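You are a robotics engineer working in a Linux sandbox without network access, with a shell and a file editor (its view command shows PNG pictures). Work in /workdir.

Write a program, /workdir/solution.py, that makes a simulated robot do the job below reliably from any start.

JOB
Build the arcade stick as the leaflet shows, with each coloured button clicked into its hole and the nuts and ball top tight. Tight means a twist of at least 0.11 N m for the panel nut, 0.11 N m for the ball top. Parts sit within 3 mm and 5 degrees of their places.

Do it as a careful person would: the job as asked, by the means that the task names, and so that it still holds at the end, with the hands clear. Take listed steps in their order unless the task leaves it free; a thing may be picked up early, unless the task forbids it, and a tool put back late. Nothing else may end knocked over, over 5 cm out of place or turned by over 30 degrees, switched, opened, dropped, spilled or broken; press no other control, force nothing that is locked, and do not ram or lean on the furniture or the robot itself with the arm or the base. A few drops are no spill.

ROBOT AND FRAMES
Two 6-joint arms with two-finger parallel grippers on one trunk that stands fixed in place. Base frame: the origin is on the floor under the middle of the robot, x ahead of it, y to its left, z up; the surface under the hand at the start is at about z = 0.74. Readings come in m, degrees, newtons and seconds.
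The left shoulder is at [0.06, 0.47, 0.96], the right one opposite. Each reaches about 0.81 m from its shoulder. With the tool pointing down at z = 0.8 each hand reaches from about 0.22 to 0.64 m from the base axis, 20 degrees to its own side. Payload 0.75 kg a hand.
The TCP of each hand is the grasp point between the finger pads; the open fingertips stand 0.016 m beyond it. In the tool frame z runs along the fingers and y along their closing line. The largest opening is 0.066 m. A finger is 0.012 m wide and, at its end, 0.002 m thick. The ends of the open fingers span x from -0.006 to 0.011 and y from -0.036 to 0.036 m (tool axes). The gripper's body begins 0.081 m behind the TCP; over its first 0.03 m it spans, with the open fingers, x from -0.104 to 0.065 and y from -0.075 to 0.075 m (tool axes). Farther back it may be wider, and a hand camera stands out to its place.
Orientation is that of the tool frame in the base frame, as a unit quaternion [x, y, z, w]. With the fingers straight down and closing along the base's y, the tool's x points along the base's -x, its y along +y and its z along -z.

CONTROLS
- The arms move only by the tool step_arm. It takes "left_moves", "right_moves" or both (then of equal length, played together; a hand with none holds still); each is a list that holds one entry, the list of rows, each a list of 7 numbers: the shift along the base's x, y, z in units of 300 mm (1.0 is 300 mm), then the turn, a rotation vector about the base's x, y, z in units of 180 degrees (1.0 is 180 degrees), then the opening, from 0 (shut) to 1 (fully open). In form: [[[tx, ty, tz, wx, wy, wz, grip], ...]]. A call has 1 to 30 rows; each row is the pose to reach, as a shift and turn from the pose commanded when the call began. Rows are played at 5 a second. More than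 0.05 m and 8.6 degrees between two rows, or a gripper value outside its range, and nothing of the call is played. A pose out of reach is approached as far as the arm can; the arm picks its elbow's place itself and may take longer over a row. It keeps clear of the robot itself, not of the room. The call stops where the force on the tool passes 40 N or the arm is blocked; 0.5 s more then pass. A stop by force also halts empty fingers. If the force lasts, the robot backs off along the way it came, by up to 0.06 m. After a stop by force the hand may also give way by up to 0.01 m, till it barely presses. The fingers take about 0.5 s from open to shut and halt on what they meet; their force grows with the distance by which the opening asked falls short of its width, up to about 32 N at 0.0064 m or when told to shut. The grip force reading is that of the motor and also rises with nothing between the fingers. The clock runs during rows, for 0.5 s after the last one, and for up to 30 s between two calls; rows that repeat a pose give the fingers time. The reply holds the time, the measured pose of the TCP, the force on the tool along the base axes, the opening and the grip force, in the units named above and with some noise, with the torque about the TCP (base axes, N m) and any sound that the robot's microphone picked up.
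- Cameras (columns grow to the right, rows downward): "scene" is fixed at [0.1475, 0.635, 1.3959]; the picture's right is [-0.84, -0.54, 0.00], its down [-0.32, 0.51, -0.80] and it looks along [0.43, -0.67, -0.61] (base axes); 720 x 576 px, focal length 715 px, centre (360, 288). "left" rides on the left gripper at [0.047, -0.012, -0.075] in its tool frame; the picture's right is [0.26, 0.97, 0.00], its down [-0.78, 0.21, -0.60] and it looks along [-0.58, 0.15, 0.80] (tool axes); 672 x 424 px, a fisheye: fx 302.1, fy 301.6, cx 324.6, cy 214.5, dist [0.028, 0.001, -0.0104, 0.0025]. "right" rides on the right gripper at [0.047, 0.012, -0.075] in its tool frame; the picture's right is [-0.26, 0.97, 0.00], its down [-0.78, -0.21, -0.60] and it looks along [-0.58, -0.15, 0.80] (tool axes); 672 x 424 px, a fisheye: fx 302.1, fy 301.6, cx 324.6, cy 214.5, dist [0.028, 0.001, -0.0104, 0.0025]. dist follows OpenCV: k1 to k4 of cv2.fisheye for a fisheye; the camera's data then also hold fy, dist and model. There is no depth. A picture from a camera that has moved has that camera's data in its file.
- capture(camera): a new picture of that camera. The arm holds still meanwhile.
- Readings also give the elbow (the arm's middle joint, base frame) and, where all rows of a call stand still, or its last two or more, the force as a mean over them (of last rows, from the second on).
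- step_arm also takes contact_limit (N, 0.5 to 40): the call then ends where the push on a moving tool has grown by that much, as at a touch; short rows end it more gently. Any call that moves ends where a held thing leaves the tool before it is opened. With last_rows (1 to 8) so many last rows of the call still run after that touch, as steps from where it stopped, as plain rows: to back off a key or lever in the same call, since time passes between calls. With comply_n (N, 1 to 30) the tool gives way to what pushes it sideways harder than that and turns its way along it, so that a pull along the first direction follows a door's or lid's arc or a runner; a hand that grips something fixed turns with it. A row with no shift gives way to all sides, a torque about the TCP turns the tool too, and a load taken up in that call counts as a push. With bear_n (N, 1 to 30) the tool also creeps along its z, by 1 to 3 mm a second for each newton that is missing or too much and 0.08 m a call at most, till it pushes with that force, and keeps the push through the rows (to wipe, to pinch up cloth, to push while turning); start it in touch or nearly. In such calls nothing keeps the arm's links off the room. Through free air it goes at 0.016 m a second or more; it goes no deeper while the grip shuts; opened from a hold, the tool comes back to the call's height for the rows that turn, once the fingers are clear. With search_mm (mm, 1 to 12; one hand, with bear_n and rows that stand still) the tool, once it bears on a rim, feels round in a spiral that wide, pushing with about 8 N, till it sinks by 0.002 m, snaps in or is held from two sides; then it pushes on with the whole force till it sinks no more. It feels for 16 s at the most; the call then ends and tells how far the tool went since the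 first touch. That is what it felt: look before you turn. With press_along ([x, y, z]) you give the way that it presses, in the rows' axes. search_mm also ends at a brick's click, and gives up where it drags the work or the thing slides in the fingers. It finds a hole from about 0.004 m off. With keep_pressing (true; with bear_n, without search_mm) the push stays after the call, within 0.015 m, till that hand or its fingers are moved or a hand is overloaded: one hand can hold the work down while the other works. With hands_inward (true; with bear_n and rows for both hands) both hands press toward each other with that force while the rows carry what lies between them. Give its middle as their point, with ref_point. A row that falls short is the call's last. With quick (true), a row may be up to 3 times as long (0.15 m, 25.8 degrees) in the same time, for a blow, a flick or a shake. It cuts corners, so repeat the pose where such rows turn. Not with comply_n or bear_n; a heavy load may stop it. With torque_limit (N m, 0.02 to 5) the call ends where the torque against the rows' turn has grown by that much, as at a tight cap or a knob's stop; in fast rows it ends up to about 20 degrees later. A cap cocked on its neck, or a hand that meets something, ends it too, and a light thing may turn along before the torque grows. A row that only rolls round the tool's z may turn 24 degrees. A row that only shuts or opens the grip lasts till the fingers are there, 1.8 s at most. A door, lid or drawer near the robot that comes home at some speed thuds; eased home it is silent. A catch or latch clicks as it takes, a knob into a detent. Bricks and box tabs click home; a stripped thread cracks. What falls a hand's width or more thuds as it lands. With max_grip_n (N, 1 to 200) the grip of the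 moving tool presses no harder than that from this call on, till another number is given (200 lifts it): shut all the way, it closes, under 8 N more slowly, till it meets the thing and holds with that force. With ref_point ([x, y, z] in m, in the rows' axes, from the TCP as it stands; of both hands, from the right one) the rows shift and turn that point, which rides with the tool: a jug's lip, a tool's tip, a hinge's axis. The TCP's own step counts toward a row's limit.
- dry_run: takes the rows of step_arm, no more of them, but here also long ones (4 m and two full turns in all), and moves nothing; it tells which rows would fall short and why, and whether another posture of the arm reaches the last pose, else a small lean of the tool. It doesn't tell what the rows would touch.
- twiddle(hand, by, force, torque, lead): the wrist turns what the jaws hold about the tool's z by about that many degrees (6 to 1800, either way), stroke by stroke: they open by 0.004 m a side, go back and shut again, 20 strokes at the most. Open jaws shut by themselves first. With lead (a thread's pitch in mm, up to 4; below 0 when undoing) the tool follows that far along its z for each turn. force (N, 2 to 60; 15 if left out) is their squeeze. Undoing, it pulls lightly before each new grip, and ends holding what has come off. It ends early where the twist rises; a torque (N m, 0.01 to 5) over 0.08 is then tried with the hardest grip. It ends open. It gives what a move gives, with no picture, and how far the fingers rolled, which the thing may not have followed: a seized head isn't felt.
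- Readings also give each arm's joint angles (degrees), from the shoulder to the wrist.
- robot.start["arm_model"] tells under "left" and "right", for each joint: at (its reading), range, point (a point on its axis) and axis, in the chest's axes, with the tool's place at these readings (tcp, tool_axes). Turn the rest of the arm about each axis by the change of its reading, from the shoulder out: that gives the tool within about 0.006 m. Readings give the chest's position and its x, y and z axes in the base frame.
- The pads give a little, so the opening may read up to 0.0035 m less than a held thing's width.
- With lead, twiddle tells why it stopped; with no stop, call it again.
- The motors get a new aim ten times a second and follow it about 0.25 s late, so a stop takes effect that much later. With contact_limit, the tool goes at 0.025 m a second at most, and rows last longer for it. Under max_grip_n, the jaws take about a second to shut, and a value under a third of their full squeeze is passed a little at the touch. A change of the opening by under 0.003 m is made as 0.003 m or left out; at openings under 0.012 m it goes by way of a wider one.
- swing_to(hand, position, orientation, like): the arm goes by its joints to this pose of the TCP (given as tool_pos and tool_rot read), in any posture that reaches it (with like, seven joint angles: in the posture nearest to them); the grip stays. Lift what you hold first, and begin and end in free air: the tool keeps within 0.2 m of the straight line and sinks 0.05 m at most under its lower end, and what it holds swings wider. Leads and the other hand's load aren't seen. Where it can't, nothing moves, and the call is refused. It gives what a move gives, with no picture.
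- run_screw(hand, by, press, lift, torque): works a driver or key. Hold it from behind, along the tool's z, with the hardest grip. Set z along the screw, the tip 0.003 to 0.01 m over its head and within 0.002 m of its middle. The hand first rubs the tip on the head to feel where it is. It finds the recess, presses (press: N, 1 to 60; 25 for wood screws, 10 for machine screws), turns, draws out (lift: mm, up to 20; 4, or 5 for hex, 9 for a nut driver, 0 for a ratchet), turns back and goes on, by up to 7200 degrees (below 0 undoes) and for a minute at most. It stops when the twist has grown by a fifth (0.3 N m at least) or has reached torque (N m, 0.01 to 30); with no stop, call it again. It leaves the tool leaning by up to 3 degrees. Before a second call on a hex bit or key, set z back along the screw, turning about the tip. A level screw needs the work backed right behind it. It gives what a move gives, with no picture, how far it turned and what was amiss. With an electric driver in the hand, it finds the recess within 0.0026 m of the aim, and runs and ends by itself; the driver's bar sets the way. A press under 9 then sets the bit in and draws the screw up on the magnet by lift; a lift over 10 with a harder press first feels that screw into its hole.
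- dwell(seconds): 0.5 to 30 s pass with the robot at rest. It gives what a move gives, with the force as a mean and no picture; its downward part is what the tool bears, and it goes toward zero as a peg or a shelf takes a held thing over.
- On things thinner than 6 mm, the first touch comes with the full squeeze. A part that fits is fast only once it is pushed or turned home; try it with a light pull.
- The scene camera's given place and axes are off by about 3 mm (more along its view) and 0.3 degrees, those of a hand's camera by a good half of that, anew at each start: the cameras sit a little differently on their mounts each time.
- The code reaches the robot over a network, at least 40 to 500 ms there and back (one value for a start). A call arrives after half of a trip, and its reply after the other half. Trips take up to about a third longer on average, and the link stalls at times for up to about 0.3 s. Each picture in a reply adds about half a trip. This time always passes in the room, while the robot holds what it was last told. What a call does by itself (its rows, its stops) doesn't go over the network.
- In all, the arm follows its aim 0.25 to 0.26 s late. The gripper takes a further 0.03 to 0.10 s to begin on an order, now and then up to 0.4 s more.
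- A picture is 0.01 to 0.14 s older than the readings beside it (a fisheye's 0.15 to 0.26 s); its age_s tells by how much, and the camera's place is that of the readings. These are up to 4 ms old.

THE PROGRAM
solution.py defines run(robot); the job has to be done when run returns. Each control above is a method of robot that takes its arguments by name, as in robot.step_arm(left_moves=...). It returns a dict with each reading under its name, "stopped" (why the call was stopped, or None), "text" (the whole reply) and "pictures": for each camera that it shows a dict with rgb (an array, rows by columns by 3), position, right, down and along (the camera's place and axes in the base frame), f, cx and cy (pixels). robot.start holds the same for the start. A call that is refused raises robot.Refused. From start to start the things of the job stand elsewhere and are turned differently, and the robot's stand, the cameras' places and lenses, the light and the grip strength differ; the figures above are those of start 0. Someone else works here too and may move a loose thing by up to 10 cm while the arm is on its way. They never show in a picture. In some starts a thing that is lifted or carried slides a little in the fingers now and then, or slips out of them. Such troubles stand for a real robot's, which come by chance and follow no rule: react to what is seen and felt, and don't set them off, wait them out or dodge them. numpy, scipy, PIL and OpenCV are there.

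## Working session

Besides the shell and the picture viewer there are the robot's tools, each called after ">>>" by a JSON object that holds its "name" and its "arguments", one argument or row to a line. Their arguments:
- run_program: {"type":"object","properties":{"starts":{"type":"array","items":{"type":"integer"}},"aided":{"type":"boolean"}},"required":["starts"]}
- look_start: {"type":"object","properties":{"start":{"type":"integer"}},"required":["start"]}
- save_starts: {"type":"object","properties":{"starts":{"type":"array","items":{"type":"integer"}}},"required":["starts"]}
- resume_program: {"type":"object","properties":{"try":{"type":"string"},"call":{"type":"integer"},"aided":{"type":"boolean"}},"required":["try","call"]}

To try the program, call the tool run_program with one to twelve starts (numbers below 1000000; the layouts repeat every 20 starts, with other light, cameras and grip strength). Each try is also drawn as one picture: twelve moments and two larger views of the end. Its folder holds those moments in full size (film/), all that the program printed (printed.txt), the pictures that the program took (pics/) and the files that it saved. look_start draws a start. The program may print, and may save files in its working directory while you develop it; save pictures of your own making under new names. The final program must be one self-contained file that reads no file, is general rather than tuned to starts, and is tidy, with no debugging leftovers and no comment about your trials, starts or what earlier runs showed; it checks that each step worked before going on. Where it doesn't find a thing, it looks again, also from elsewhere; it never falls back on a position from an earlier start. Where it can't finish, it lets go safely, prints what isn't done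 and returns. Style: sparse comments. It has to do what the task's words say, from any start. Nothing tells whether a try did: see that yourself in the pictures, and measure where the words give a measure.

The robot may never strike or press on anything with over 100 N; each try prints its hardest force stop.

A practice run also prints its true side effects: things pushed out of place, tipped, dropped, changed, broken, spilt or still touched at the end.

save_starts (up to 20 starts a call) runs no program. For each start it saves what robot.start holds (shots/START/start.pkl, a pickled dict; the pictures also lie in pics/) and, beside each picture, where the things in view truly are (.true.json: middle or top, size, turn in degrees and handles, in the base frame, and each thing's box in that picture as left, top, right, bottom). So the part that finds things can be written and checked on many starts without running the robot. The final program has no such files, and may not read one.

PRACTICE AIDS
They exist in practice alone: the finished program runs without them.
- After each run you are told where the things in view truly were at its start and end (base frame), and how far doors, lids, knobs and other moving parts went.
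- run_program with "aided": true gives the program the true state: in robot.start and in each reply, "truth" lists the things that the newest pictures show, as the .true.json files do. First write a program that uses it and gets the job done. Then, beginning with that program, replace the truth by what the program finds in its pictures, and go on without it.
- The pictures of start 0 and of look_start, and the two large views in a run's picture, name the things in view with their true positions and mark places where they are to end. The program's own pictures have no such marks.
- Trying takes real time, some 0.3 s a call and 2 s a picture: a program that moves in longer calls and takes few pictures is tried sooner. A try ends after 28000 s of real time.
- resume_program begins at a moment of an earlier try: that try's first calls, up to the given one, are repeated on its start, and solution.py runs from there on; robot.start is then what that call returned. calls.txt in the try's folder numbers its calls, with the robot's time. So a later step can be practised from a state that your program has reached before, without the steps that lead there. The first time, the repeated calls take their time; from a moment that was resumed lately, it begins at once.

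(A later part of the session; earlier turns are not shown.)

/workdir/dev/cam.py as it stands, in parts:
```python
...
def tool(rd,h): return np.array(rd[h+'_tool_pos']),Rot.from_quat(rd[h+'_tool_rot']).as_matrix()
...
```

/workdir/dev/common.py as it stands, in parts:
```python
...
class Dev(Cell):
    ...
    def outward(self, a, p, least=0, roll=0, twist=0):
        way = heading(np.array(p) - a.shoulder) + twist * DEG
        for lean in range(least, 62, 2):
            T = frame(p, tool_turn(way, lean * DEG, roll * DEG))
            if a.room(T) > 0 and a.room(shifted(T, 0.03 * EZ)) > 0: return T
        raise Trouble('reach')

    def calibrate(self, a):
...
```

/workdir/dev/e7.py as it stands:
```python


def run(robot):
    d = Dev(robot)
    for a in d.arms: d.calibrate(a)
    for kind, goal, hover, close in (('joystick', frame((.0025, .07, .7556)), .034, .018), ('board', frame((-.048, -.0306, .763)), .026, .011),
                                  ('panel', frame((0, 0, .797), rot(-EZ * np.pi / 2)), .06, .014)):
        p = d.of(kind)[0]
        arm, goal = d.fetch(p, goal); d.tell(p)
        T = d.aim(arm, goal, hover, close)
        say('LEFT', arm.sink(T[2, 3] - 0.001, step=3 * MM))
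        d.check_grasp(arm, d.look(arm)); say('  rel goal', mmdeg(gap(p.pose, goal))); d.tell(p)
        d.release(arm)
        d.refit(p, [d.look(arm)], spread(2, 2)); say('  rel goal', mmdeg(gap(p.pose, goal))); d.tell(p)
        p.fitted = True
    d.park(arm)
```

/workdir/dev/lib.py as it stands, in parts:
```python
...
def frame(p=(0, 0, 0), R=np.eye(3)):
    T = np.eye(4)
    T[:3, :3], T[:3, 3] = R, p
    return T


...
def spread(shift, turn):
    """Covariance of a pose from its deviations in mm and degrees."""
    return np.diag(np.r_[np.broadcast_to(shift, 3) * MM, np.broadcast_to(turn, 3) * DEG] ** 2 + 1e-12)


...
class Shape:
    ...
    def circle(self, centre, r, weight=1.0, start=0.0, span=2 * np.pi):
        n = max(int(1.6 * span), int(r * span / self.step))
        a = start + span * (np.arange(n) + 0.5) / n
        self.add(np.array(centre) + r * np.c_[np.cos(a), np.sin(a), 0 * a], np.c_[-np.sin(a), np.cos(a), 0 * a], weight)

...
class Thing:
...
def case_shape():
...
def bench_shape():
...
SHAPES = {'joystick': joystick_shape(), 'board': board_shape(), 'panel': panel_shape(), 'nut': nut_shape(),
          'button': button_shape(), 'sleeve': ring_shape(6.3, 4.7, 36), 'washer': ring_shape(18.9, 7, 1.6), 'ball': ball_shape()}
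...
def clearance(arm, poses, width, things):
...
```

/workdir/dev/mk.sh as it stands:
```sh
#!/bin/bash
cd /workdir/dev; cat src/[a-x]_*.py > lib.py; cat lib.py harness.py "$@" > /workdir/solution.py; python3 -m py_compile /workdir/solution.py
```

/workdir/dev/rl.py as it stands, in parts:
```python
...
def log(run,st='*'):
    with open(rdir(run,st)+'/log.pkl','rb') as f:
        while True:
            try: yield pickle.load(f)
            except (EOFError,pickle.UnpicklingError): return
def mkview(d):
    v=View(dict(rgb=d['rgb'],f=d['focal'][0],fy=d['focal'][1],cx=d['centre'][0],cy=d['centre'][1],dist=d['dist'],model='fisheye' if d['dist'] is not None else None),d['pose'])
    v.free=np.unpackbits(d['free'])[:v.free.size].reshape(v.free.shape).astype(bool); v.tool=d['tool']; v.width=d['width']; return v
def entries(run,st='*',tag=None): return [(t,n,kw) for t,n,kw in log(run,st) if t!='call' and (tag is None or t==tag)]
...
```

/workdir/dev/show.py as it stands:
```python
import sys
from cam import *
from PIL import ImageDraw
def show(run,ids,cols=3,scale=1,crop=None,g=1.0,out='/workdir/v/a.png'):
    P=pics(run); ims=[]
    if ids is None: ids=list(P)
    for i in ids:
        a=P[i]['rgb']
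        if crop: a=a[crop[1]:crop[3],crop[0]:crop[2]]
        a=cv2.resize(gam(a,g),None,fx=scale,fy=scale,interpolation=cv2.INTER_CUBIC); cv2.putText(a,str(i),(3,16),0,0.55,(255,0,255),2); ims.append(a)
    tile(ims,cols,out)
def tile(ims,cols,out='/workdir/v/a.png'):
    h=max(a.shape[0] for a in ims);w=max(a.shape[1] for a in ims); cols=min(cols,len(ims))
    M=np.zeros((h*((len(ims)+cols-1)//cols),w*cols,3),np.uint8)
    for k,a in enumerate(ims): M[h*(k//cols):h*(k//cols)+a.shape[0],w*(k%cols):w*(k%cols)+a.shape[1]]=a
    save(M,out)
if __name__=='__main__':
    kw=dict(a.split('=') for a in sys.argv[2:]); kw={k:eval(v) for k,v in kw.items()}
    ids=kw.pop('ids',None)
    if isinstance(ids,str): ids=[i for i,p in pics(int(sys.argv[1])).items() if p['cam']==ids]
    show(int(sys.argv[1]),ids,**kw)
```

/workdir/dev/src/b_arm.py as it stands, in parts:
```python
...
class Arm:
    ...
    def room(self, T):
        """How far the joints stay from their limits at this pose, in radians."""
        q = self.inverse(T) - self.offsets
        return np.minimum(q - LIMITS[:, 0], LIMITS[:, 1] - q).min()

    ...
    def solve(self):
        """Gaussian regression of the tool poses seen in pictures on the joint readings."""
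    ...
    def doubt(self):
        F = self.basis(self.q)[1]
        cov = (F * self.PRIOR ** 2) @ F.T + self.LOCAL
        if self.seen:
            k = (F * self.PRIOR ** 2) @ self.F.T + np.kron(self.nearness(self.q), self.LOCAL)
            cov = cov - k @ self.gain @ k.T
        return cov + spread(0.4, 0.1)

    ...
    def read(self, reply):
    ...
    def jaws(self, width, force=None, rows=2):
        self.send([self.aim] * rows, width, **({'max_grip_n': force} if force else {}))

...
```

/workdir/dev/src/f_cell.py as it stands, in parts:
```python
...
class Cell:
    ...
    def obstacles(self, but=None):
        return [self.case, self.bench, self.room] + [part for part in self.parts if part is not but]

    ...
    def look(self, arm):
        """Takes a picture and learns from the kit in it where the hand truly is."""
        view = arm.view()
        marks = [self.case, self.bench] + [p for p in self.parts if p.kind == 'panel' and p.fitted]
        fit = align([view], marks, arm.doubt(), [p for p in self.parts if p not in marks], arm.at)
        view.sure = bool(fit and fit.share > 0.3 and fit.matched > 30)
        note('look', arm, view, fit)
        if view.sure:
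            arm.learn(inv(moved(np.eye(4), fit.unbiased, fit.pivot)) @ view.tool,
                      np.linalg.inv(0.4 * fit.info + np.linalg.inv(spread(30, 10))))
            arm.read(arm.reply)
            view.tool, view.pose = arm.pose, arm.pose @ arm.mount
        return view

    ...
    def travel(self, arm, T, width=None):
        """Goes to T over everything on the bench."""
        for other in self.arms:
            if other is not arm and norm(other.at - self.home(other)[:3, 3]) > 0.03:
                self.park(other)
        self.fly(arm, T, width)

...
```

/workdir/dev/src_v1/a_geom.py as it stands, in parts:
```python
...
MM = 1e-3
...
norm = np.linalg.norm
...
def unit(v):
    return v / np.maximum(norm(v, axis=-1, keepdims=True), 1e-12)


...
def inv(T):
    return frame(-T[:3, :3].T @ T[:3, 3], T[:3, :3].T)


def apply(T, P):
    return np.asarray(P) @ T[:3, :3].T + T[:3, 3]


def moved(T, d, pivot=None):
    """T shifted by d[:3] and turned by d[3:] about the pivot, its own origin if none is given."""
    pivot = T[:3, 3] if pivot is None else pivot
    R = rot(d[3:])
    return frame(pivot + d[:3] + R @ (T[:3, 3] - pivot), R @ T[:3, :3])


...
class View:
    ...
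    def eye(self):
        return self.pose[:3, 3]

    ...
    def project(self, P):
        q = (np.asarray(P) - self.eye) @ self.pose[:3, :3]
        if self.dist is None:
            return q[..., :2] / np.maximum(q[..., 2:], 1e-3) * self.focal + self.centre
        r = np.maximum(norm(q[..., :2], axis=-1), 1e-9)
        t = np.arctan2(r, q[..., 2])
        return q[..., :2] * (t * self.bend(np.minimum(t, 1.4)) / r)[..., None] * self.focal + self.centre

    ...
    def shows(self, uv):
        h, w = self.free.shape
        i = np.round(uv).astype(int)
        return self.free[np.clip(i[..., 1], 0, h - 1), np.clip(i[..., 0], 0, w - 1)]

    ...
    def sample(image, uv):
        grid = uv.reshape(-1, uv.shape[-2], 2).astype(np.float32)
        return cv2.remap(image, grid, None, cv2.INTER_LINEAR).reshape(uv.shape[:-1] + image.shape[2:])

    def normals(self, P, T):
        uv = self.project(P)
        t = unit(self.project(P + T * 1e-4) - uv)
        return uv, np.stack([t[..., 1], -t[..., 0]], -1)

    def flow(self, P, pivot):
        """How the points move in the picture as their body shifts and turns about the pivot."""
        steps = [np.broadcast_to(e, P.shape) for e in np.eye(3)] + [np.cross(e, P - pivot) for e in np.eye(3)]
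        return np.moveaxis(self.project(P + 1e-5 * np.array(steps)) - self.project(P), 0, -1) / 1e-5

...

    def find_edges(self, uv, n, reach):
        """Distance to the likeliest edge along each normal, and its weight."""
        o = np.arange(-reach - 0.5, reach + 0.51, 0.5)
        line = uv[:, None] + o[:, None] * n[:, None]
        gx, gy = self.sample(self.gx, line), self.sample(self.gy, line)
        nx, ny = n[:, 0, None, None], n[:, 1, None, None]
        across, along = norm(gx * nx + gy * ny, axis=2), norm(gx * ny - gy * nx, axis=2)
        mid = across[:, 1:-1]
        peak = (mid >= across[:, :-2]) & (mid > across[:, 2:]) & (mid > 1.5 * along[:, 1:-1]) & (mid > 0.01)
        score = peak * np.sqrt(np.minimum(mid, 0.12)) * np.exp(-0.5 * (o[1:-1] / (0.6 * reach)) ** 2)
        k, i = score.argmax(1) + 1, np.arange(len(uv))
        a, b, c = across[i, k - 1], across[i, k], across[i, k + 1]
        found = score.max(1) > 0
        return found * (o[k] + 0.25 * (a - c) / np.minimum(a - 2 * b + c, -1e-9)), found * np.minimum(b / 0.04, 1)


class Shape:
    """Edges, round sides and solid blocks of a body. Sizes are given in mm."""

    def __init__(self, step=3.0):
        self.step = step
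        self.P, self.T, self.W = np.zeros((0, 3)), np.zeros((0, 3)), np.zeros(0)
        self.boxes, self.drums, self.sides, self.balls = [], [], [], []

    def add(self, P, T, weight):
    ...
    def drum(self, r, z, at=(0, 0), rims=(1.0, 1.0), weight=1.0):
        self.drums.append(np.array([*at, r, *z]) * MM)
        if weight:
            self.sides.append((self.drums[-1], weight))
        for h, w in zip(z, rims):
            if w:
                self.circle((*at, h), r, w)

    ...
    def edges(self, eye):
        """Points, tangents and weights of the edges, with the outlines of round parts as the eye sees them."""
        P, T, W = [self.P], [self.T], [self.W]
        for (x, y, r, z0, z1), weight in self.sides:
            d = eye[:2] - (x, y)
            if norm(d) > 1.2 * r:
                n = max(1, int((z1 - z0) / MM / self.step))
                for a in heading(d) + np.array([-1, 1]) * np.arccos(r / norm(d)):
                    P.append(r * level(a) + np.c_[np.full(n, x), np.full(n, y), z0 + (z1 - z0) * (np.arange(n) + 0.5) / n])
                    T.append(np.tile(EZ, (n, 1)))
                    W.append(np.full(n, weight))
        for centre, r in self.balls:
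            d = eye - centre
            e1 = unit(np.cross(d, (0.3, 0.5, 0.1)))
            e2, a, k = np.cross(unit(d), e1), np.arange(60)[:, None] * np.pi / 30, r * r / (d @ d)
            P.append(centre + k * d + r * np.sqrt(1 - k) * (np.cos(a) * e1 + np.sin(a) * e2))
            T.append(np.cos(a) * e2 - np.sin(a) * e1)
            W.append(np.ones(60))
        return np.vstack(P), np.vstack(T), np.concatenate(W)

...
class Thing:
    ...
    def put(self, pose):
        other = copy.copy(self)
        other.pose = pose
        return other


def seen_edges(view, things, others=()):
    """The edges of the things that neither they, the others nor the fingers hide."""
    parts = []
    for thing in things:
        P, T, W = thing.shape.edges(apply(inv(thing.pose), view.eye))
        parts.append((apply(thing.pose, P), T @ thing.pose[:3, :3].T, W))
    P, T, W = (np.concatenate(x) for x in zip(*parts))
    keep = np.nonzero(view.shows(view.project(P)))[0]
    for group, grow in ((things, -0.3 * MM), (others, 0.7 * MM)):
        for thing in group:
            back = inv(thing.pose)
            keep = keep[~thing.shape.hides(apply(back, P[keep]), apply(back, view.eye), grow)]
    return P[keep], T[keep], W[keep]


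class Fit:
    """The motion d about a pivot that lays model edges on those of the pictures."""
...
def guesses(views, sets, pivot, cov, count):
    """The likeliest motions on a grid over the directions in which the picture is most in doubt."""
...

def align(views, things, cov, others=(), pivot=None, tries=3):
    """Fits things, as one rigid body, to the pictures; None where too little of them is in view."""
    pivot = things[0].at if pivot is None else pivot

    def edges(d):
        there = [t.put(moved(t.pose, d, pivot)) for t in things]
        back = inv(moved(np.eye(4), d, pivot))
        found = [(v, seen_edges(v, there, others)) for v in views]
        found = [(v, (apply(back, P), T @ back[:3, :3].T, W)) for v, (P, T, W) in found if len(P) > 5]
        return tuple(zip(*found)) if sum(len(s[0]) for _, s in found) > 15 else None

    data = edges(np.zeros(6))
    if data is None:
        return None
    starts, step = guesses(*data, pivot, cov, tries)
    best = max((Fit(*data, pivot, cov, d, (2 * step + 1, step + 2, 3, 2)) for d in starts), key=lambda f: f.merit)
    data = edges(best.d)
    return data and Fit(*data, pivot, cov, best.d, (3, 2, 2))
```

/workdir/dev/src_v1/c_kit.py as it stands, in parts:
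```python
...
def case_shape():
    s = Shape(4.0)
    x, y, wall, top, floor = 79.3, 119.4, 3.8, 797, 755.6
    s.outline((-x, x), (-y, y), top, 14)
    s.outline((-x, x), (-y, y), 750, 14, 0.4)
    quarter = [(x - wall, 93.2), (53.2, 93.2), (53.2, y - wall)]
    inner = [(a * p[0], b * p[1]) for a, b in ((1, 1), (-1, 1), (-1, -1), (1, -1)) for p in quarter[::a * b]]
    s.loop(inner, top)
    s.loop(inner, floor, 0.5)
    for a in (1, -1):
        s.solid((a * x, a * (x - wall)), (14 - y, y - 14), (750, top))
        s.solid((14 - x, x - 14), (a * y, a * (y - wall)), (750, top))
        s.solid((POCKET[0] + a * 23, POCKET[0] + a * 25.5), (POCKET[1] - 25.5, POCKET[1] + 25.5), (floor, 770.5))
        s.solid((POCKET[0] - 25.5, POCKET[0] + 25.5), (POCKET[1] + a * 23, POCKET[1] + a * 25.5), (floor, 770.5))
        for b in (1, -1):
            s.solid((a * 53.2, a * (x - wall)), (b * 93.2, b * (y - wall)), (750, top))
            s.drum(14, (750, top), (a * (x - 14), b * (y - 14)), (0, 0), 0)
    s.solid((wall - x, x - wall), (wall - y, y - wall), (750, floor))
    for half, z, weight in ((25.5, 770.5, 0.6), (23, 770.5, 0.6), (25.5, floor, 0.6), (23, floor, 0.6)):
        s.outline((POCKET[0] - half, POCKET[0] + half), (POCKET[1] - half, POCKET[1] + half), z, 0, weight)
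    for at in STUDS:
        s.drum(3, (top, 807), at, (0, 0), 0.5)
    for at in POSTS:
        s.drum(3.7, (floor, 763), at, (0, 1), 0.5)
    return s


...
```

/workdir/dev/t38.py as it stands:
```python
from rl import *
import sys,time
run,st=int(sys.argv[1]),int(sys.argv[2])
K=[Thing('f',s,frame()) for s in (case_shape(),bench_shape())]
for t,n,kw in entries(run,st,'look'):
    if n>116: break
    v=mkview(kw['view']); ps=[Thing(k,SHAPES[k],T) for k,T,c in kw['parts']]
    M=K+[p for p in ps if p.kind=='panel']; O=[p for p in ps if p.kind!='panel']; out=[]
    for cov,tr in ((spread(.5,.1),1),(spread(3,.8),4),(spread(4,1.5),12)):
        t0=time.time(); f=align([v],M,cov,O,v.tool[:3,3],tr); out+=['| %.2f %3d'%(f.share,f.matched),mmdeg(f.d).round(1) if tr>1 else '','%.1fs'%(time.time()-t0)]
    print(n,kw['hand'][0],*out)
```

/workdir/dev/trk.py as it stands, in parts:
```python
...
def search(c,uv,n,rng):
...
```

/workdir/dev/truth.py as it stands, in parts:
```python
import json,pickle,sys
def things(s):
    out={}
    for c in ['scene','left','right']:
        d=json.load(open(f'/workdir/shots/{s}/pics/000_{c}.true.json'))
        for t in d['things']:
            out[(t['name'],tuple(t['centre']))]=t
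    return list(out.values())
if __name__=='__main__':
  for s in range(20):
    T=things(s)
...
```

```bash
cd /workdir/dev; python3 - <<'E'
s=open('src/a_geom.py').read()
a=s.index("    def find_edges(self"); b=s.index("class Shape:")
s=s[:a]+'''    def peaks(self, uv, n, reach):
        """Along each normal, at every half pixel: the exact place of an edge there, and its strength."""
        o = np.arange(-reach - 0.5, reach + 0.51, 0.5)
        line = uv[:, None] + o[:, None] * n[:, None]
        gx, gy = self.sample(self.gx, line), self.sample(self.gy, line)
        nx, ny = n[:, 0, None, None], n[:, 1, None, None]
        across, along = norm(gx * nx + gy * ny, axis=2), norm(gx * ny - gy * nx, axis=2)
        a, b, c = across[:, :-2], across[:, 1:-1], across[:, 2:]
        peak = (b >= a) & (b > c) & (b > 1.5 * along[:, 1:-1]) & (b > 0.01)
        return o[1:-1] + peak * 0.25 * (a - c) / np.minimum(a - 2 * b + c, -1e-9), peak * b

    def find_edges(self, uv, n, reach):
        """Distance to the likeliest edge along each normal, and its weight."""
        off, size = self.peaks(uv, n, reach)
        best = np.arange(len(uv)), (np.sqrt(np.minimum(size, 0.12)) * np.exp(-0.5 * (off / (0.6 * reach)) ** 2)).argmax(1)
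        return off[best], np.minimum(size[best] / 0.04, 1)


'''+s[b:]
s=s.replace('''    def __init__(self, step=3.0):
        self.step = step
''','''    step = 1.2

    def __init__(self):
''')
s=s.replace('''            e2, a, k = np.cross(unit(d), e1), np.arange(60)[:, None] * np.pi / 30, r * r / (d @ d)''','''            e2, a, k = np.cross(unit(d), e1), np.arange(90)[:, None] * np.pi / 45, r * r / (d @ d)''').replace("W.append(np.ones(60))","W.append(np.ones(90))")
s=s.replace('''    keep = np.nonzero(view.shows(view.project(P)))[0]
''','''    uv = view.project(P)
    length = np.cumsum(np.minimum(norm(view.project(P + T * Shape.step * MM) - uv, axis=1) / 4, 1))
    keep = np.nonzero(view.shows(uv) & (np.diff(np.floor(length), prepend=0) > 0))[0]
''')
a=s.index("def align(")
s=s[:a]+'''def rivals(views, sets, pivot, cov, d, count=160, reach=16):
    """The best of many quick fits that start from around d."""
    motion, prior, rows = moved(np.eye(4), d, pivot), np.linalg.inv(cov), []
    thin = max(1, sum(len(s[0]) for s in sets) // 300)
    for view, (P, T, W) in zip(views, sets):
        P = apply(motion, P[::thin])
        uv, n = view.normals(P, T[::thin] @ motion[:3, :3].T)
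        rows.append((np.einsum('ij,ijk->ik', n, view.flow(P, pivot + d[:3])), *view.peaks(uv, n, reach), thin * W[::thin]))
    J, off, size, W = (np.concatenate(x) for x in zip(*rows))
    size, outer, points = np.minimum(size / 0.04, 1), (J[:, :, None] * J[:, None]).reshape(-1, 36), np.arange(len(J))
    root = np.linalg.cholesky(np.linalg.inv(J.T @ J / len(J) / 5 ** 2 + prior))
    D = np.random.default_rng(0).normal(size=(count, 6)) @ root.T
    for blur in (2.5, 1.7, 1.1, 0.7):
        mass, pull = (ndimage.gaussian_filter1d(x, 2 * blur, mode='constant') * 5 * blur for x in (size, size * off))
        pull = pull / (mass + 1e-9)
        for _ in range(3):
            at = points, np.clip(np.round(2 * (D @ J.T + reach)).astype(int), 0, 4 * reach)
            w = W * np.minimum(mass[at], 1)
            D = np.linalg.solve((w @ outer).reshape(-1, 6, 6) + prior, ((w * pull[at]) @ J - prior @ d)[..., None])[..., 0]
    merit = w.sum(1) - 0.5 * (((d + D) @ prior) * (d + D)).sum(1)
    best = []
    for k in np.argsort(-merit)[:30]:
        if all(np.abs(J @ (D[k] - other)).max() > 2 for other in best):
            best.append(D[k])
    return d + np.array(best[:3])


def align(views, things, cov, others=(), pivot=None, tries=3):
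    """Fits things, as one rigid body, to the pictures; None where too little of them is in view."""
    pivot = things[0].at if pivot is None else pivot

    def edges(d):
        there = [t.put(moved(t.pose, d, pivot)) for t in things]
        back = inv(moved(np.eye(4), d, pivot))
        found = [(v, seen_edges(v, there, others)) for v in views]
        found = [(v, (apply(back, P), T @ back[:3, :3].T, W)) for v, (P, T, W) in found if len(P) > 5]
        return tuple(zip(*found)) if sum(len(s[0]) for _, s in found) > 15 else None

    def best_of(starts, reaches):
        return max((Fit(*data, pivot, cov, d, reaches) for d in starts), key=lambda f: f.merit)

    data = edges(np.zeros(6))
    if data is None:
        return None
    starts, step = guesses(*data, pivot, cov, tries)
    best = best_of(starts, (2 * step + 1, step + 2, 3, 2))
    for _ in range(3):
        data = edges(best.d)
        if data is None:
            return None
        last = Fit(*data, pivot, cov, best.d, (3, 2, 2))
        best = best_of(rivals(*data, pivot, cov, last.d), (3, 2, 2))
        if best.merit < 1.02 * last.merit:
            return max(best, last, key=lambda f: f.merit)
    return best
'''
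open('src/a_geom.py','w').write(s)
import re
s=open('src/c_kit.py').read()
s=re.sub(r'Shape\([0-9.]+\)','Shape()',s)
s=s.replace('''            s.drum(14, (750, top)''','''            s.line((a * 53.2, b * 93.2, floor), (a * 53.2, b * 93.2, top), 0.5)
            s.drum(14, (750, top)''')
open('src/c_kit.py','w').write(s)
s=open('src/b_arm.py').read()
s=re.sub(r'Shape\([0-9.]+\)','Shape()',s)
open('src/b_arm.py','w').write(s)
E
./mk.sh common.py e7.py; python3 t38.py 14 2 | tr -s ' '
```

```text
12 l | 0.69 414 0.1s | 0.69 418 [ 0.5 -0.1 0.2 0. 0.2 -0. ] 0.2s | 0.69 416 [ 0.6 -0.1 0.2 0. 0.2 -0. ] 0.1s
16 l | 0.71 487 0.1s | 0.71 484 [ 0.2 0.2 0.1 -0.1 0.1 -0.1] 0.1s | 0.70 483 [ 0.2 0.2 0.1 -0.1 0.1 -0.1] 0.2s
20 l | 0.60 403 0.1s | 0.60 403 [-0.5 0. 0.6 0. -0.2 0. ] 0.1s | 0.60 404 [-0.5 0. 0.6 0. -0.2 0. ] 0.1s
23 l | 0.76 276 0.1s | 0.77 281 [ 0.4 0.2 -0.1 -0.1 0.2 -0.1] 0.2s | 0.77 283 [ 0.5 0.2 -0.2 -0.1 0.2 -0.1] 0.2s
26 l | 0.52 358 0.1s | 0.52 356 [ 0.3 0. 0.1 -0. 0.2 -0.1] 0.1s | 0.53 363 [-3. 0.5 -0.9 0.1 -0.5 -0.8] 0.2s
38 r | 0.31 148 0.1s | 0.58 265 [-4.6 -0. 5.8 0.3 -0.1 -1.4] 0.1s | 0.58 266 [-4.6 -0. 6. 0.3 -0.1 -1.5] 0.3s
42 r | 0.73 384 0.1s | 0.73 386 [ 0. -0. 0.1 0. 0. -0.1] 0.1s | 0.73 387 [ 0. -0. 0.1 0. 0. -0.1] 0.1s
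46 r | 0.40 280 0.1s | 0.60 412 [-7.7 -0.9 3.4 -0.3 -0.8 -0.8] 0.1s | 0.60 417 [-7.8 -0.9 3.5 -0.4 -0.8 -0.8] 0.1s
49 r | 0.58 271 0.1s | 0.69 321 [-2.8 2.1 3.2 -0.8 -0.1 -0.6] 0.2s | 0.70 321 [-2.9 2.1 3.2 -0.8 -0.1 -0.6] 0.2s
52 r | 0.49 234 0.1s | 0.51 241 [ 1. -0.3 0.9 0.4 1.3 -0.4] 0.2s | 0.51 242 [ 1.1 -0.3 0.8 0.4 1.4 -0.4] 0.2s
57 l | 0.49 169 0.1s | 0.57 193 [ 2.1 -0.5 4.9 0.1 1.1 -0.1] 0.1s | 0.57 195 [ 2.1 -0.9 5.1 0.1 1.2 -0.1] 0.2s
70 l | 0.51 134 0.1s | 0.56 143 [ 0.9 0.3 4.4 0.1 1. -0.2] 0.1s | 0.56 143 [ 0.9 0.4 4.4 0. 1. -0.2] 0.1s
73 l | 0.63 346 0.1s | 0.65 365 [ 1.2 -0.2 0.2 0.2 0.8 -0.1] 0.1s | 0.66 367 [ 1.3 -0.2 0.2 0.2 0.8 -0.1] 0.2s
76 l | 0.64 350 0.1s | 0.67 362 [ 1. -0.2 0.2 0.1 0.7 -0.1] 0.1s | 0.66 362 [ 1.1 -0.2 0.2 0.2 0.8 -0.1] 0.2s
82 l | 0.62 331 0.1s | 0.65 348 [ 1.1 -0.1 0.1 0.2 0.8 -0.1] 0.1s | 0.65 350 [ 1.1 -0.2 0.2 0.2 0.9 -0.1] 0.2s
84 l | 0.62 335 0.1s | 0.66 352 [ 1.1 -0.2 0.3 0.2 0.8 -0.1] 0.1s | 0.66 351 [ 1.1 -0.3 0.3 0.2 0.8 -0.1] 0.2s
87 l | 0.72 379 0.1s | 0.73 385 [ 0.9 -0.1 0.2 0.1 0.4 -0.1] 0.2s | 0.73 384 [ 0.9 -0.1 0.2 0.1 0.5 -0.1] 0.2s
92 r | 0.52 145 0.1s | 0.65 185 [-1.1 -2.3 1.9 -0.2 0.4 -0.8] 0.1s | 0.64 188 [-1. -2.3 1.9 -0.2 0.4 -0.8] 0.2s
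99 r | 0.53 120 0.1s | 0.68 161 [-1.2 -2.5 2.1 -0.1 0.4 -0.8] 0.1s | 0.68 163 [-1.2 -2.6 2.1 -0.1 0.4 -0.8] 0.1s
102 r | 0.47 210 0.1s | 0.59 264 [-3.5 -0.2 0.6 -0.2 -0.7 -0.3] 0.1s | 0.59 264 [-3.5 -0.2 0.6 -0.2 -0.7 -0.3] 0.1s
105 r | 0.48 204 0.1s | 0.59 260 [-3.6 -0.1 0.5 -0.1 -0.7 -0.4] 0.2s | 0.59 257 [-3.6 -0.1 0.5 -0.1 -0.7 -0.3] 0.2s
109 r | 0.53 224 0.1s | 0.59 253 [-3.5 -0.1 0.4 -0.1 -0.7 -0.3] 0.3s | 0.59 253 [-3.5 -0.1 0.4 -0.1 -0.7 -0.3] 0.2s
113 r | 0.53 223 0.1s | 0.60 254 [-3.4 -0.1 0.4 -0.2 -0.7 -0.3] 0.1s | 0.60 254 [-3.4 -0.1 0.4 -0.2 -0.7 -0.3] 0.2s
116 r | 0.47 224 0.1s | 0.60 288 [-3.7 -0.1 0.7 -0.2 -0.8 -0.4] 0.2s | 0.60 286 [-3.7 -0.1 0.7 -0.2 -0.8 -0.4] 0.1s
```

```bash
cd /workdir/dev; cat > t39.py <<'E'
from rl import *
import sys,time
run,st=int(sys.argv[1]),int(sys.argv[2]); ns=[int(x) for x in sys.argv[3].split(',')]
K=[Thing('f',s,frame()) for s in (case_shape(),bench_shape())]
def over(v,M,O,sc=1.9):
    a=cv2.resize(gam(v.rgb,.55),None,fx=sc,fy=sc,interpolation=cv2.INTER_CUBIC); P,T,W=seen_edges(v,M,O); uv,n=v.normals(P,T); off,w=v.find_edges(uv,n,2)
    for u,o,x in zip(uv,off,w): cv2.circle(a,tuple(np.round(((u+.5)*sc-.5)*16).astype(int)),20,(0,200,0) if x>.5 and abs(o)<.6 else (255,200,0) if x>0 and abs(o)<.6 else (0,0,255) if x>0 else (255,0,0),-1,cv2.LINE_AA,4)
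    return a
ims=[]
for t,n,kw in entries(run,st,'look'):
    if n not in ns: continue
    v=mkview(kw['view']); ps=[Thing(k,SHAPES[k],T) for k,T,c in kw['parts']]
    M=K+[p for p in ps if p.kind=='panel']; O=[p for p in ps if p.kind!='panel']
    if len(sys.argv)>4: ims.append(over(v,M,O))
    f=align([v],M,spread(4,1.5),O,v.tool[:3,3],6); v.pose=inv(moved(np.eye(4),f.d,f.pivot))@v.pose; ims.append(over(v,M,O))
tile(ims,1)
E
python3 t39.py 14 2 57 both
```

```text
(no output)
```

View /workdir/v/a.png

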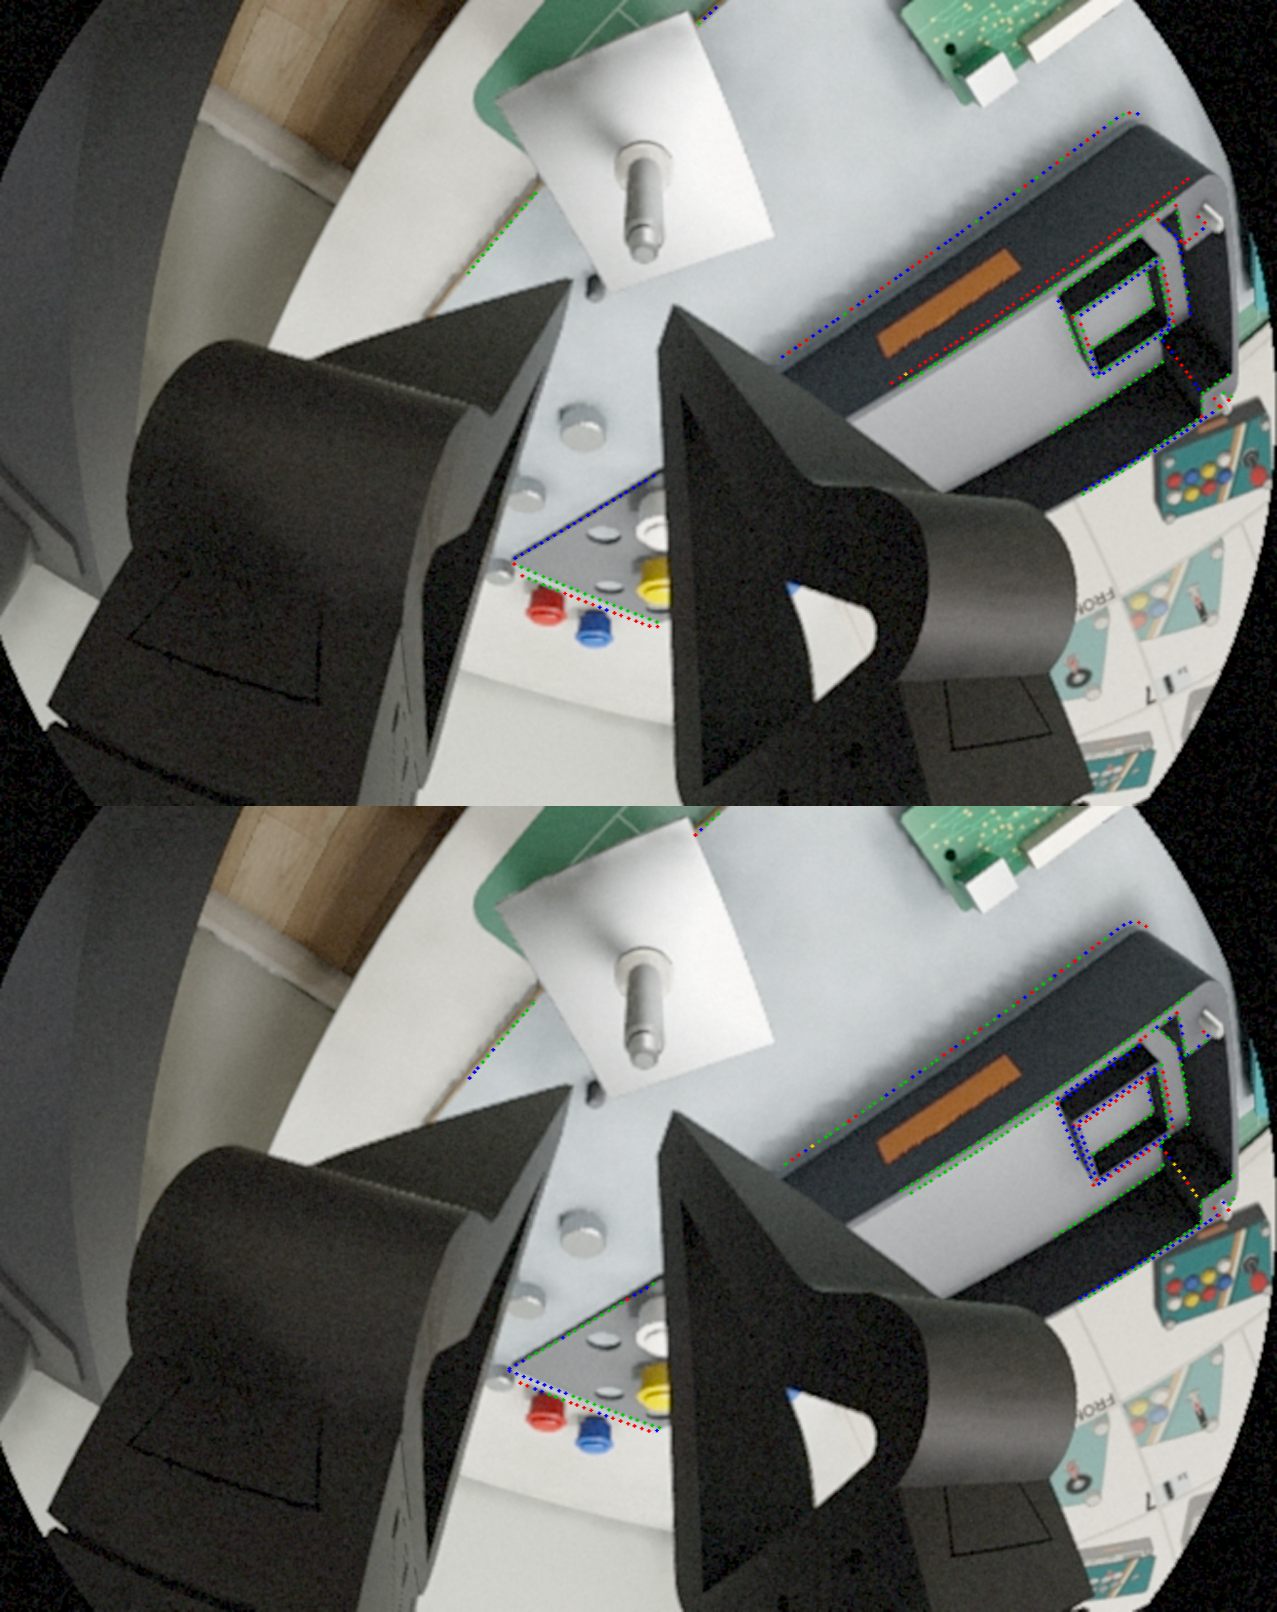

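```bash
cd /workdir/dev; cat pfit.py; python3 - <<'E'
s=open('src/f_cell.py').read()
s=s.replace("fit = align([view], marks, arm.doubt(), [p for p in self.parts if p not in marks], arm.at)","fit = align([view], marks, 2 * arm.doubt() + spread(1.5, 0.35), [p for p in self.parts if p not in marks], arm.at, 6)")
s=s.replace("fit.share > 0.3 and fit.matched > 30","fit.share > 0.45 and fit.matched > 50")
open('src/f_cell.py','w').write(s)
E
cat > e11.py <<'E'


def run(robot):
    d = Dev(robot); rng = np.random.default_rng(int(d.origin[0] * 1e4))
    for a in d.arms:
        d.calibrate(a); n = 0; a.jaws(0.03)
        while n < 20:
            p = np.array([rng.uniform(-0.12, 0.06), -a.side * rng.uniform(-0.04, 0.2), rng.uniform(0.83, 0.89)])
            try: T = d.outward(a, p, int(rng.choice([0, 0, 10, 20])), rng.uniform(-160, 160))
            except Trouble: continue
            if clearance(a, [T], 0.03, d.obstacles()) < 0.009 or a.room(T) < 0.03: continue
            d.travel(a, T); d.look(a); n += 1
E
./mk.sh common.py e11.py
```

```text
from t17 import *
import truth
ORG={7:[.45,-.01,0],2:[.5,-.01,0],13:[.55,-.01,0]}
KIT=[Thing('c',case_shape(),frame())]
def pfit(make,par,inst,keys=None,reaches=(4,3,3,2,2,1.5),free=(1,1,0,0,0,1),others=KIT,sd=1.0):
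    """inst: list of [pose, views]"""
    keys=keys or list(par); nk=len(keys); p0=dict(par); shift={}
    for reach in reaches:
        S=[make(par)]+[make({**par,k:par[k]+1e-3}) for k in keys]
        N=nk+6*len(inst); H=np.diag(np.r_[[1/sd**2]*nk,np.tile(np.where(free,1e3,1e12),len(inst))]); b=np.r_[[(p0[k]-par[k])/sd**2 for k in keys],np.zeros(N-nk)]; t=np.zeros(3); back=[]
        for i,(T,views) in enumerate(inst):
            for v in views:
                eye=apply(inv(T),v.eye); P,Tg,W=S[0].edges(eye); Pw=apply(T,P)
                ok=v.shows(v.project(Pw))&~S[0].hides(P,eye)
                for o in others: ok&=~o.shape.hides(Pw,v.eye,1e-3)
                if ok.sum()<10: continue
                uv,n=v.normals(Pw[ok],Tg[ok]@T[:3,:3].T); off,w=v.find_edges(uv,n,reach); w=w*W[ok]/(1+(off/(.4*reach))**2)**2
                Jp=np.einsum('ij,ijk->ik',n,v.flow(Pw[ok],T[:3,3])); K=np.zeros((ok.sum(),N)); K[:,nk+6*i:nk+6*i+6]=Jp
                for k in range(nk):
                    Q=S[k+1].edges(eye)[0]
                    if len(Q)==len(P): K[:,k]=(Jp[:,:3]*((Q-P)[ok]@T[:3,:3].T)).sum(1)/1e-3
                Jc=-Jp[:,:3]; s0=shift.setdefault(id(v),np.zeros(3)); A=np.linalg.inv((Jc.T*w)@Jc+np.eye(3)/.0005**2); B=(Jc.T*w)@K; a=(Jc.T*w)@off-s0/.0005**2
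                H+=(K.T*w)@K-B.T@A@B; b+=(K.T*w)@off-B.T@A@a; back.append((v,A,B,a)); t+=[(w*off**2).sum(),w.sum(),W[ok].sum()]
        d=np.linalg.solve(H,b); par={**par,**{k:par[k]+x for k,x in zip(keys,d)}}
        for i in range(len(inst)): inst[i][0]=moved(inst[i][0],d[nk+6*i:nk+6*i+6])
        for v,A,B,a in back: s=A@(a-B@d); v.pose=shifted(v.pose,s); shift[id(v)]+=s
    C=np.sqrt(np.diag(np.linalg.inv(H)))
    print('rms %.2f share %.2f'%(np.sqrt(t[0]/t[1]),t[1]/t[2]),' '.join(f'{k}={par[k]:.2f}({c:.2f})' for k,c in zip(keys,C)))
    return par
def instances(name,n,h,el=(0,90),extra=True,upright=True,most=99):
    out=[]
    for st in(7,2,13):
        O=old_views([st])
        for t in [t for t in truth.things(st) if name in t['name'] and t['tilt']<2][:most]:
            X=np.array(t['centre'])-ORG[st]; out.append([frame(X-[0,0,h/2e3],rot(EZ*t['yaw']*DEG)),pick(O,X,n,el,.01)]); out[-1][0][2,3]=round(out[-1][0][2,3],3)
    return out
def prealign(shape,inst,cov):
    for it in inst:
        f=align(it[1],[Thing('x',shape,it[0])],cov,KIT)
        if f: it[0]=moved(it[0],f.d); print(mmdeg(f.d),round(f.share,2),end=' | ')
    print()
```

>>> {"name": "run_program", "arguments": {
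  "starts": [7,26,34],
  "aided": true
}}

```text
start 7: the program ran to its end; ended at 404 s after 185 calls; force stops 0; side effects: none; picture: runs/015_start7/film.png
truly, at the start (base frame, m): encoder board middle [0.3, 0.08, 0.766], turned -90.0 degrees; joystick unit middle [0.259, -0.077, 0.794], turned -45.0 degrees; top panel middle [0.415, 0.228, 0.765], turned 0.0 degrees; shaft sleeve middle [0.38, -0.149, 0.768], turned 173.0 degrees; dust washer middle [0.283, -0.175, 0.761], turned -90.0 degrees; panel nut middle [0.347, -0.156, 0.756], turned -90.0 degrees; panel nut middle [0.498, -0.347, 0.752], turned 23.0 degrees; panel nut middle [0.333, -0.106, 0.756], turned -118.0 degrees; panel nut middle [0.316, -0.31, 0.756], turned -53.0 degrees; blue arcade button middle [0.377, -0.353, 0.757], turned -4.0 degrees; red arcade button middle [0.409, -0.246, 0.765], turned -90.0 degrees; yellow arcade button middle [0.461, -0.246, 0.765], turned -90.0 degrees; white arcade button middle [0.513, -0.246, 0.765], turned -90.0 degrees; white arcade button middle [0.409, -0.192, 0.765], turned -90.0 degrees; yellow arcade button middle [0.461, -0.192, 0.765], turned -90.0 degrees; blue arcade button middle [0.315, -0.24, 0.765], turned -125.0 degrees
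truly, at the end (base frame, m): encoder board middle [0.3, 0.08, 0.766], turned -90.0 degrees; joystick unit middle [0.259, -0.077, 0.794], turned -45.0 degrees; top panel middle [0.415, 0.228, 0.765], turned 0.0 degrees; shaft sleeve middle [0.38, -0.149, 0.768], turned 173.0 degrees; dust washer middle [0.283, -0.175, 0.761], turned -90.0 degrees; panel nut middle [0.347, -0.156, 0.756], turned -90.0 degrees; panel nut middle [0.498, -0.347, 0.752], turned 23.0 degrees; panel nut middle [0.333, -0.106, 0.756], turned -118.0 degrees; panel nut middle [0.316, -0.31, 0.756], turned -53.0 degrees; red arcade button middle [0.409, -0.246, 0.765], turned -90.0 degrees; yellow arcade button middle [0.461, -0.246, 0.765], turned -90.0 degrees; white arcade button middle [0.513, -0.246, 0.765], turned -90.0 degrees; white arcade button middle [0.409, -0.192, 0.765], turned -90.0 degrees; yellow arcade button middle [0.461, -0.192, 0.765], turned -90.0 degrees; blue arcade button middle [0.315, -0.24, 0.765], turned -125.0 degrees; red arcade button middle [0.446, -0.37, 0.755], turned -26.0 degrees

start 26: the program ran to its end; ended at 421 s after 186 calls; force stops 0; side effects: none; picture: runs/015_start26/film.png
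truly, at the start (base frame, m): encoder board middle [0.35, 0.08, 0.766], turned -90.0 degrees; joystick unit middle [0.3, -0.044, 0.794], turned -152.0 degrees; top panel middle [0.465, 0.228, 0.765], turned 0.0 degrees; shaft sleeve middle [0.514, -0.392, 0.758], turned -78.0 degrees; dust washer middle [0.333, -0.175, 0.761], turned -90.0 degrees; panel nut middle [0.379, -0.126, 0.756], turned -66.0 degrees; panel nut middle [0.569, -0.389, 0.746], turned 5.0 degrees; panel nut middle [0.413, -0.232, 0.756], turned -173.0 degrees; panel nut middle [0.397, -0.365, 0.746], turned 71.0 degrees; blue arcade button middle [0.563, -0.3, 0.765], turned -90.0 degrees; red arcade button middle [0.447, -0.389, 0.755], turned -137.0 degrees; yellow arcade button middle [0.511, -0.246, 0.765], turned -90.0 degrees; white arcade button middle [0.402, -0.283, 0.765], turned -131.0 degrees; white arcade button middle [0.459, -0.192, 0.765], turned -90.0 degrees; yellow arcade button middle [0.346, -0.37, 0.755], turned 108.0 degrees; blue arcade button middle [0.563, -0.192, 0.765], turned -90.0 degrees
truly, at the end (base frame, m): encoder board middle [0.35, 0.08, 0.766], turned -90.0 degrees; joystick unit middle [0.3, -0.044, 0.794], turned -152.0 degrees; top panel middle [0.465, 0.228, 0.765], turned 0.0 degrees; shaft sleeve middle [0.514, -0.392, 0.758], turned -78.0 degrees; dust washer middle [0.333, -0.175, 0.761], turned -90.0 degrees; panel nut middle [0.379, -0.126, 0.756], turned -66.0 degrees; panel nut middle [0.569, -0.389, 0.746], turned 5.0 degrees; panel nut middle [0.397, -0.365, 0.746], turned 71.0 degrees; blue arcade button middle [0.563, -0.3, 0.765], turned -90.0 degrees; red arcade button middle [0.447, -0.389, 0.755], turned -137.0 degrees; yellow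 arcade button middle [0.511, -0.246, 0.765], turned -90.0 degrees; white arcade button middle [0.459, -0.192, 0.765], turned -90.0 degrees; yellow arcade button middle [0.346, -0.37, 0.755], turned 108.0 degrees; blue arcade button middle [0.563, -0.192, 0.765], turned -90.0 degrees; red arcade button middle [0.511, -0.3, 0.765], turned -90.0 degrees; arcade stick case middle [0.5, -0.01, 0.78], turned -90.0 degrees

start 34: the program ran to its end; ended at 396 s after 186 calls; force stops 0; side effects: none; picture: runs/015_start34/film.png
truly, at the start (base frame, m): encoder board middle [0.35, 0.08, 0.766], turned -90.0 degrees; joystick unit middle [0.299, -0.022, 0.794], turned -79.0 degrees; top panel middle [0.465, 0.228, 0.765], turned 0.0 degrees; shaft sleeve middle [0.413, -0.171, 0.768], turned -123.0 degrees; dust washer middle [0.333, -0.175, 0.761], turned -90.0 degrees; panel nut middle [0.486, -0.393, 0.746], turned -69.0 degrees; panel nut middle [0.397, -0.209, 0.756], turned -90.0 degrees; panel nut middle [0.395, -0.299, 0.756], turned -49.0 degrees; panel nut middle [0.415, -0.38, 0.746], turned 126.0 degrees; blue arcade button middle [0.615, -0.365, 0.755], turned -128.0 degrees; red arcade button middle [0.459, -0.246, 0.765], turned -90.0 degrees; yellow arcade button middle [0.511, -0.246, 0.765], turned -90.0 degrees; white arcade button middle [0.563, -0.246, 0.765], turned -90.0 degrees; white arcade button middle [0.459, -0.192, 0.765], turned -90.0 degrees; yellow arcade button middle [0.341, -0.377, 0.755], turned -156.0 degrees; blue arcade button middle [0.355, -0.233, 0.765], turned -178.0 degrees
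truly, at the end (base frame, m): encoder board middle [0.35, 0.08, 0.766], turned -90.0 degrees; joystick unit middle [0.299, -0.022, 0.794], turned -79.0 degrees; top panel middle [0.465, 0.228, 0.765], turned 0.0 degrees; shaft sleeve middle [0.413, -0.171, 0.768], turned -123.0 degrees; panel nut middle [0.486, -0.393, 0.746], turned -69.0 degrees; panel nut middle [0.397, -0.209, 0.756], turned -90.0 degrees; panel nut middle [0.395, -0.299, 0.756], turned -49.0 degrees; panel nut middle [0.415, -0.38, 0.746], turned 126.0 degrees; blue arcade button middle [0.615, -0.365, 0.755], turned -128.0 degrees; red arcade button middle [0.459, -0.246, 0.765], turned -90.0 degrees; yellow arcade button middle [0.511, -0.246, 0.765], turned -90.0 degrees; white arcade button middle [0.563, -0.246, 0.765], turned -90.0 degrees; white arcade button middle [0.459, -0.192, 0.765], turned -90.0 degrees; yellow arcade button middle [0.341, -0.377, 0.755], turned -156.0 degrees; blue arcade button middle [0.355, -0.233, 0.765], turned -178.0 degrees; red arcade button middle [0.511, -0.3, 0.765], turned -90.0 degrees
```

```bash
cd /workdir; for s in 7 26 34; do grep -E "mount" runs/015_start$s/out.txt | tr -s ' '; grep " look" runs/015_start$s/out.txt | python3 -c "
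import sys,re,numpy as np
o=[]
for l in sys.stdin:
    g=re.findall(r'\[(.*?)\]',l)
    if len(g)<2: o.append('none'); continue
    v=np.array(g[1].split(),float); o.append('%.1f/%.1f/%s%s'%(np.linalg.norm(v[:3]),np.linalg.norm(v[3:]),re.search(r'sh (\S+)',l).group(1)[1:],'B' if 'BAD' in l else ''))
print(' '.join(o))"; done; grep -h '"arcade stick case"' -A25 -r runs/015_start26/ --include=*.json | head -40; python3 - <<'E'
import sys; sys.path.insert(0,'/workdir/dev')
from rl import *
for t,n,kw in log(15,26):
    if t=='call':
        for x in kw['reply'].get('truth') or []:
            if 'case' in x['name'] or 'ball' in x['name']: print(n,x); sys.exit()
E
```

```text
8 mount left [ 1.54 1.06 1.3 0.06 0.06 -0.07] 0.8239440589251898
101 mount right [-1. -2.23 0.38 -0.05 -0. 0.07] 0.765080033574366
3.2/0.8/.71 5.2/0.6/.72 2.9/1.1/.60 2.2/0.3/.82 1.4/0.6/.51 1.8/0.3/.62 0.9/0.4/.54 2.3/0.7/.61 1.8/0.3/.65 1.3/0.5/.53 0.3/0.2/.59 1.4/0.4/.80 1.3/0.6/.85 1.8/0.7/.58 2.0/0.7/.64 2.1/0.2/.61 0.6/0.1/.58 0.5/0.3/.60 1.0/0.3/.54 1.8/0.5/.68 1.2/0.2/.63 2.3/0.4/.73 0.8/0.4/.57 1.9/0.4/.64 0.3/0.3/.57 8.9/3.6/.65 3.3/0.6/.75 2.7/0.9/.64 2.8/0.1/.72 1.9/0.6/.58 1.9/0.5/.69 2.6/0.4/.67 0.6/0.4/.58 1.2/0.3/.59 14.0/1.7/.72 1.4/0.3/.61 2.7/0.4/.66 4.2/0.4/.69 1.0/0.3/.65 2.3/0.3/.71 9.1/1.3/.73 1.1/0.5/.58 2.3/0.2/.58 10.5/0.8/.71 0.8/0.3/.63 0.8/0.3/.68 1.9/0.5/.71 1.9/0.2/.58 1.4/0.4/.66 1.9/0.2/.73
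8 mount left [-1.52 -0.3 0.75 0.07 0. -0.02] 0.8133096097837516
101 mount right [ 0.09 -1.56 0.49 -0.03 0.04 0.06] 0.8324337355081316
9.3/4.1/.67 4.1/0.8/.70 4.5/1.3/.60 1.7/0.2/.76 2.2/0.6/.54 2.4/0.7/.66 1.6/0.5/.56 1.1/0.2/.61 1.8/0.3/.68 1.6/0.5/.70 2.0/0.5/.57 2.6/0.4/.58 1.7/0.3/.63 1.0/0.4/.53 1.1/0.1/.51 0.8/0.5/.77 0.9/0.3/.76 2.8/0.9/.64 1.1/0.5/.72 1.4/0.1/.70 1.0/0.8/.64 2.0/0.5/.61 0.6/0.3/.55 0.9/0.5/.62 1.1/0.2/.57 3.2/5.0/.76 3.5/0.6/.77 3.2/0.7/.67 1.7/0.3/.76 1.5/0.6/.60 1.0/0.3/.56 2.3/0.2/.57 3.5/0.7/.65 0.8/0.4/.62 0.9/0.5/.55 2.0/0.2/.65 1.0/0.3/.59 0.8/0.5/.54 0.8/0.3/.63 1.1/0.2/.72 2.4/0.2/.81 1.7/0.3/.66 2.9/0.4/.57 1.4/0.2/.84 1.6/0.2/.70 0.9/0.1/.59 1.9/0.5/.70 1.1/0.2/.71 1.8/0.7/.75 1.3/0.4/.71
8 mount left [ 3.34 0.23 -3.54 0.11 -0.04 -0.03] 0.8442406836281929
101 mount right [ 0.21 1.43 0.83 -0.02 0.09 -0.06] 0.7629735568118697
9.3/5.5/.73 4.4/0.6/.72 5.0/1.1/.63 1.8/0.2/.83 2.0/0.7/.56 3.0/0.7/.71 1.4/0.5/.59 0.7/0.3/.60 2.1/0.3/.71 1.3/0.4/.75 2.8/0.3/.59 2.8/0.7/.59 1.5/0.4/.62 2.3/0.7/.62 1.8/0.6/.55 0.4/0.7/.76 0.9/0.3/.80 2.8/0.8/.64 1.4/0.5/.76 1.2/0.1/.71 2.5/0.9/.64 1.2/0.4/.63 0.5/0.4/.58 1.3/0.5/.65 3.5/0.7/.59 5.1/6.9/.69 3.9/0.2/.75 4.0/0.5/.62 2.8/0.1/.73 0.9/0.7/.57 1.0/0.4/.54 2.0/0.2/.54 3.9/0.4/.62 0.6/0.3/.60 0.7/0.2/.49 0.8/0.3/.60 1.1/0.6/.56 1.6/0.8/.60 1.2/0.4/.62 1.2/0.2/.67 2.5/0.2/.81 2.0/0.1/.61 2.3/0.7/.57 2.2/0.2/.87 1.2/0.3/.68 1.2/0.1/.54 2.1/0.6/.76 0.9/0.2/.71 1.4/0.7/.72 2.0/0.3/.69
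```

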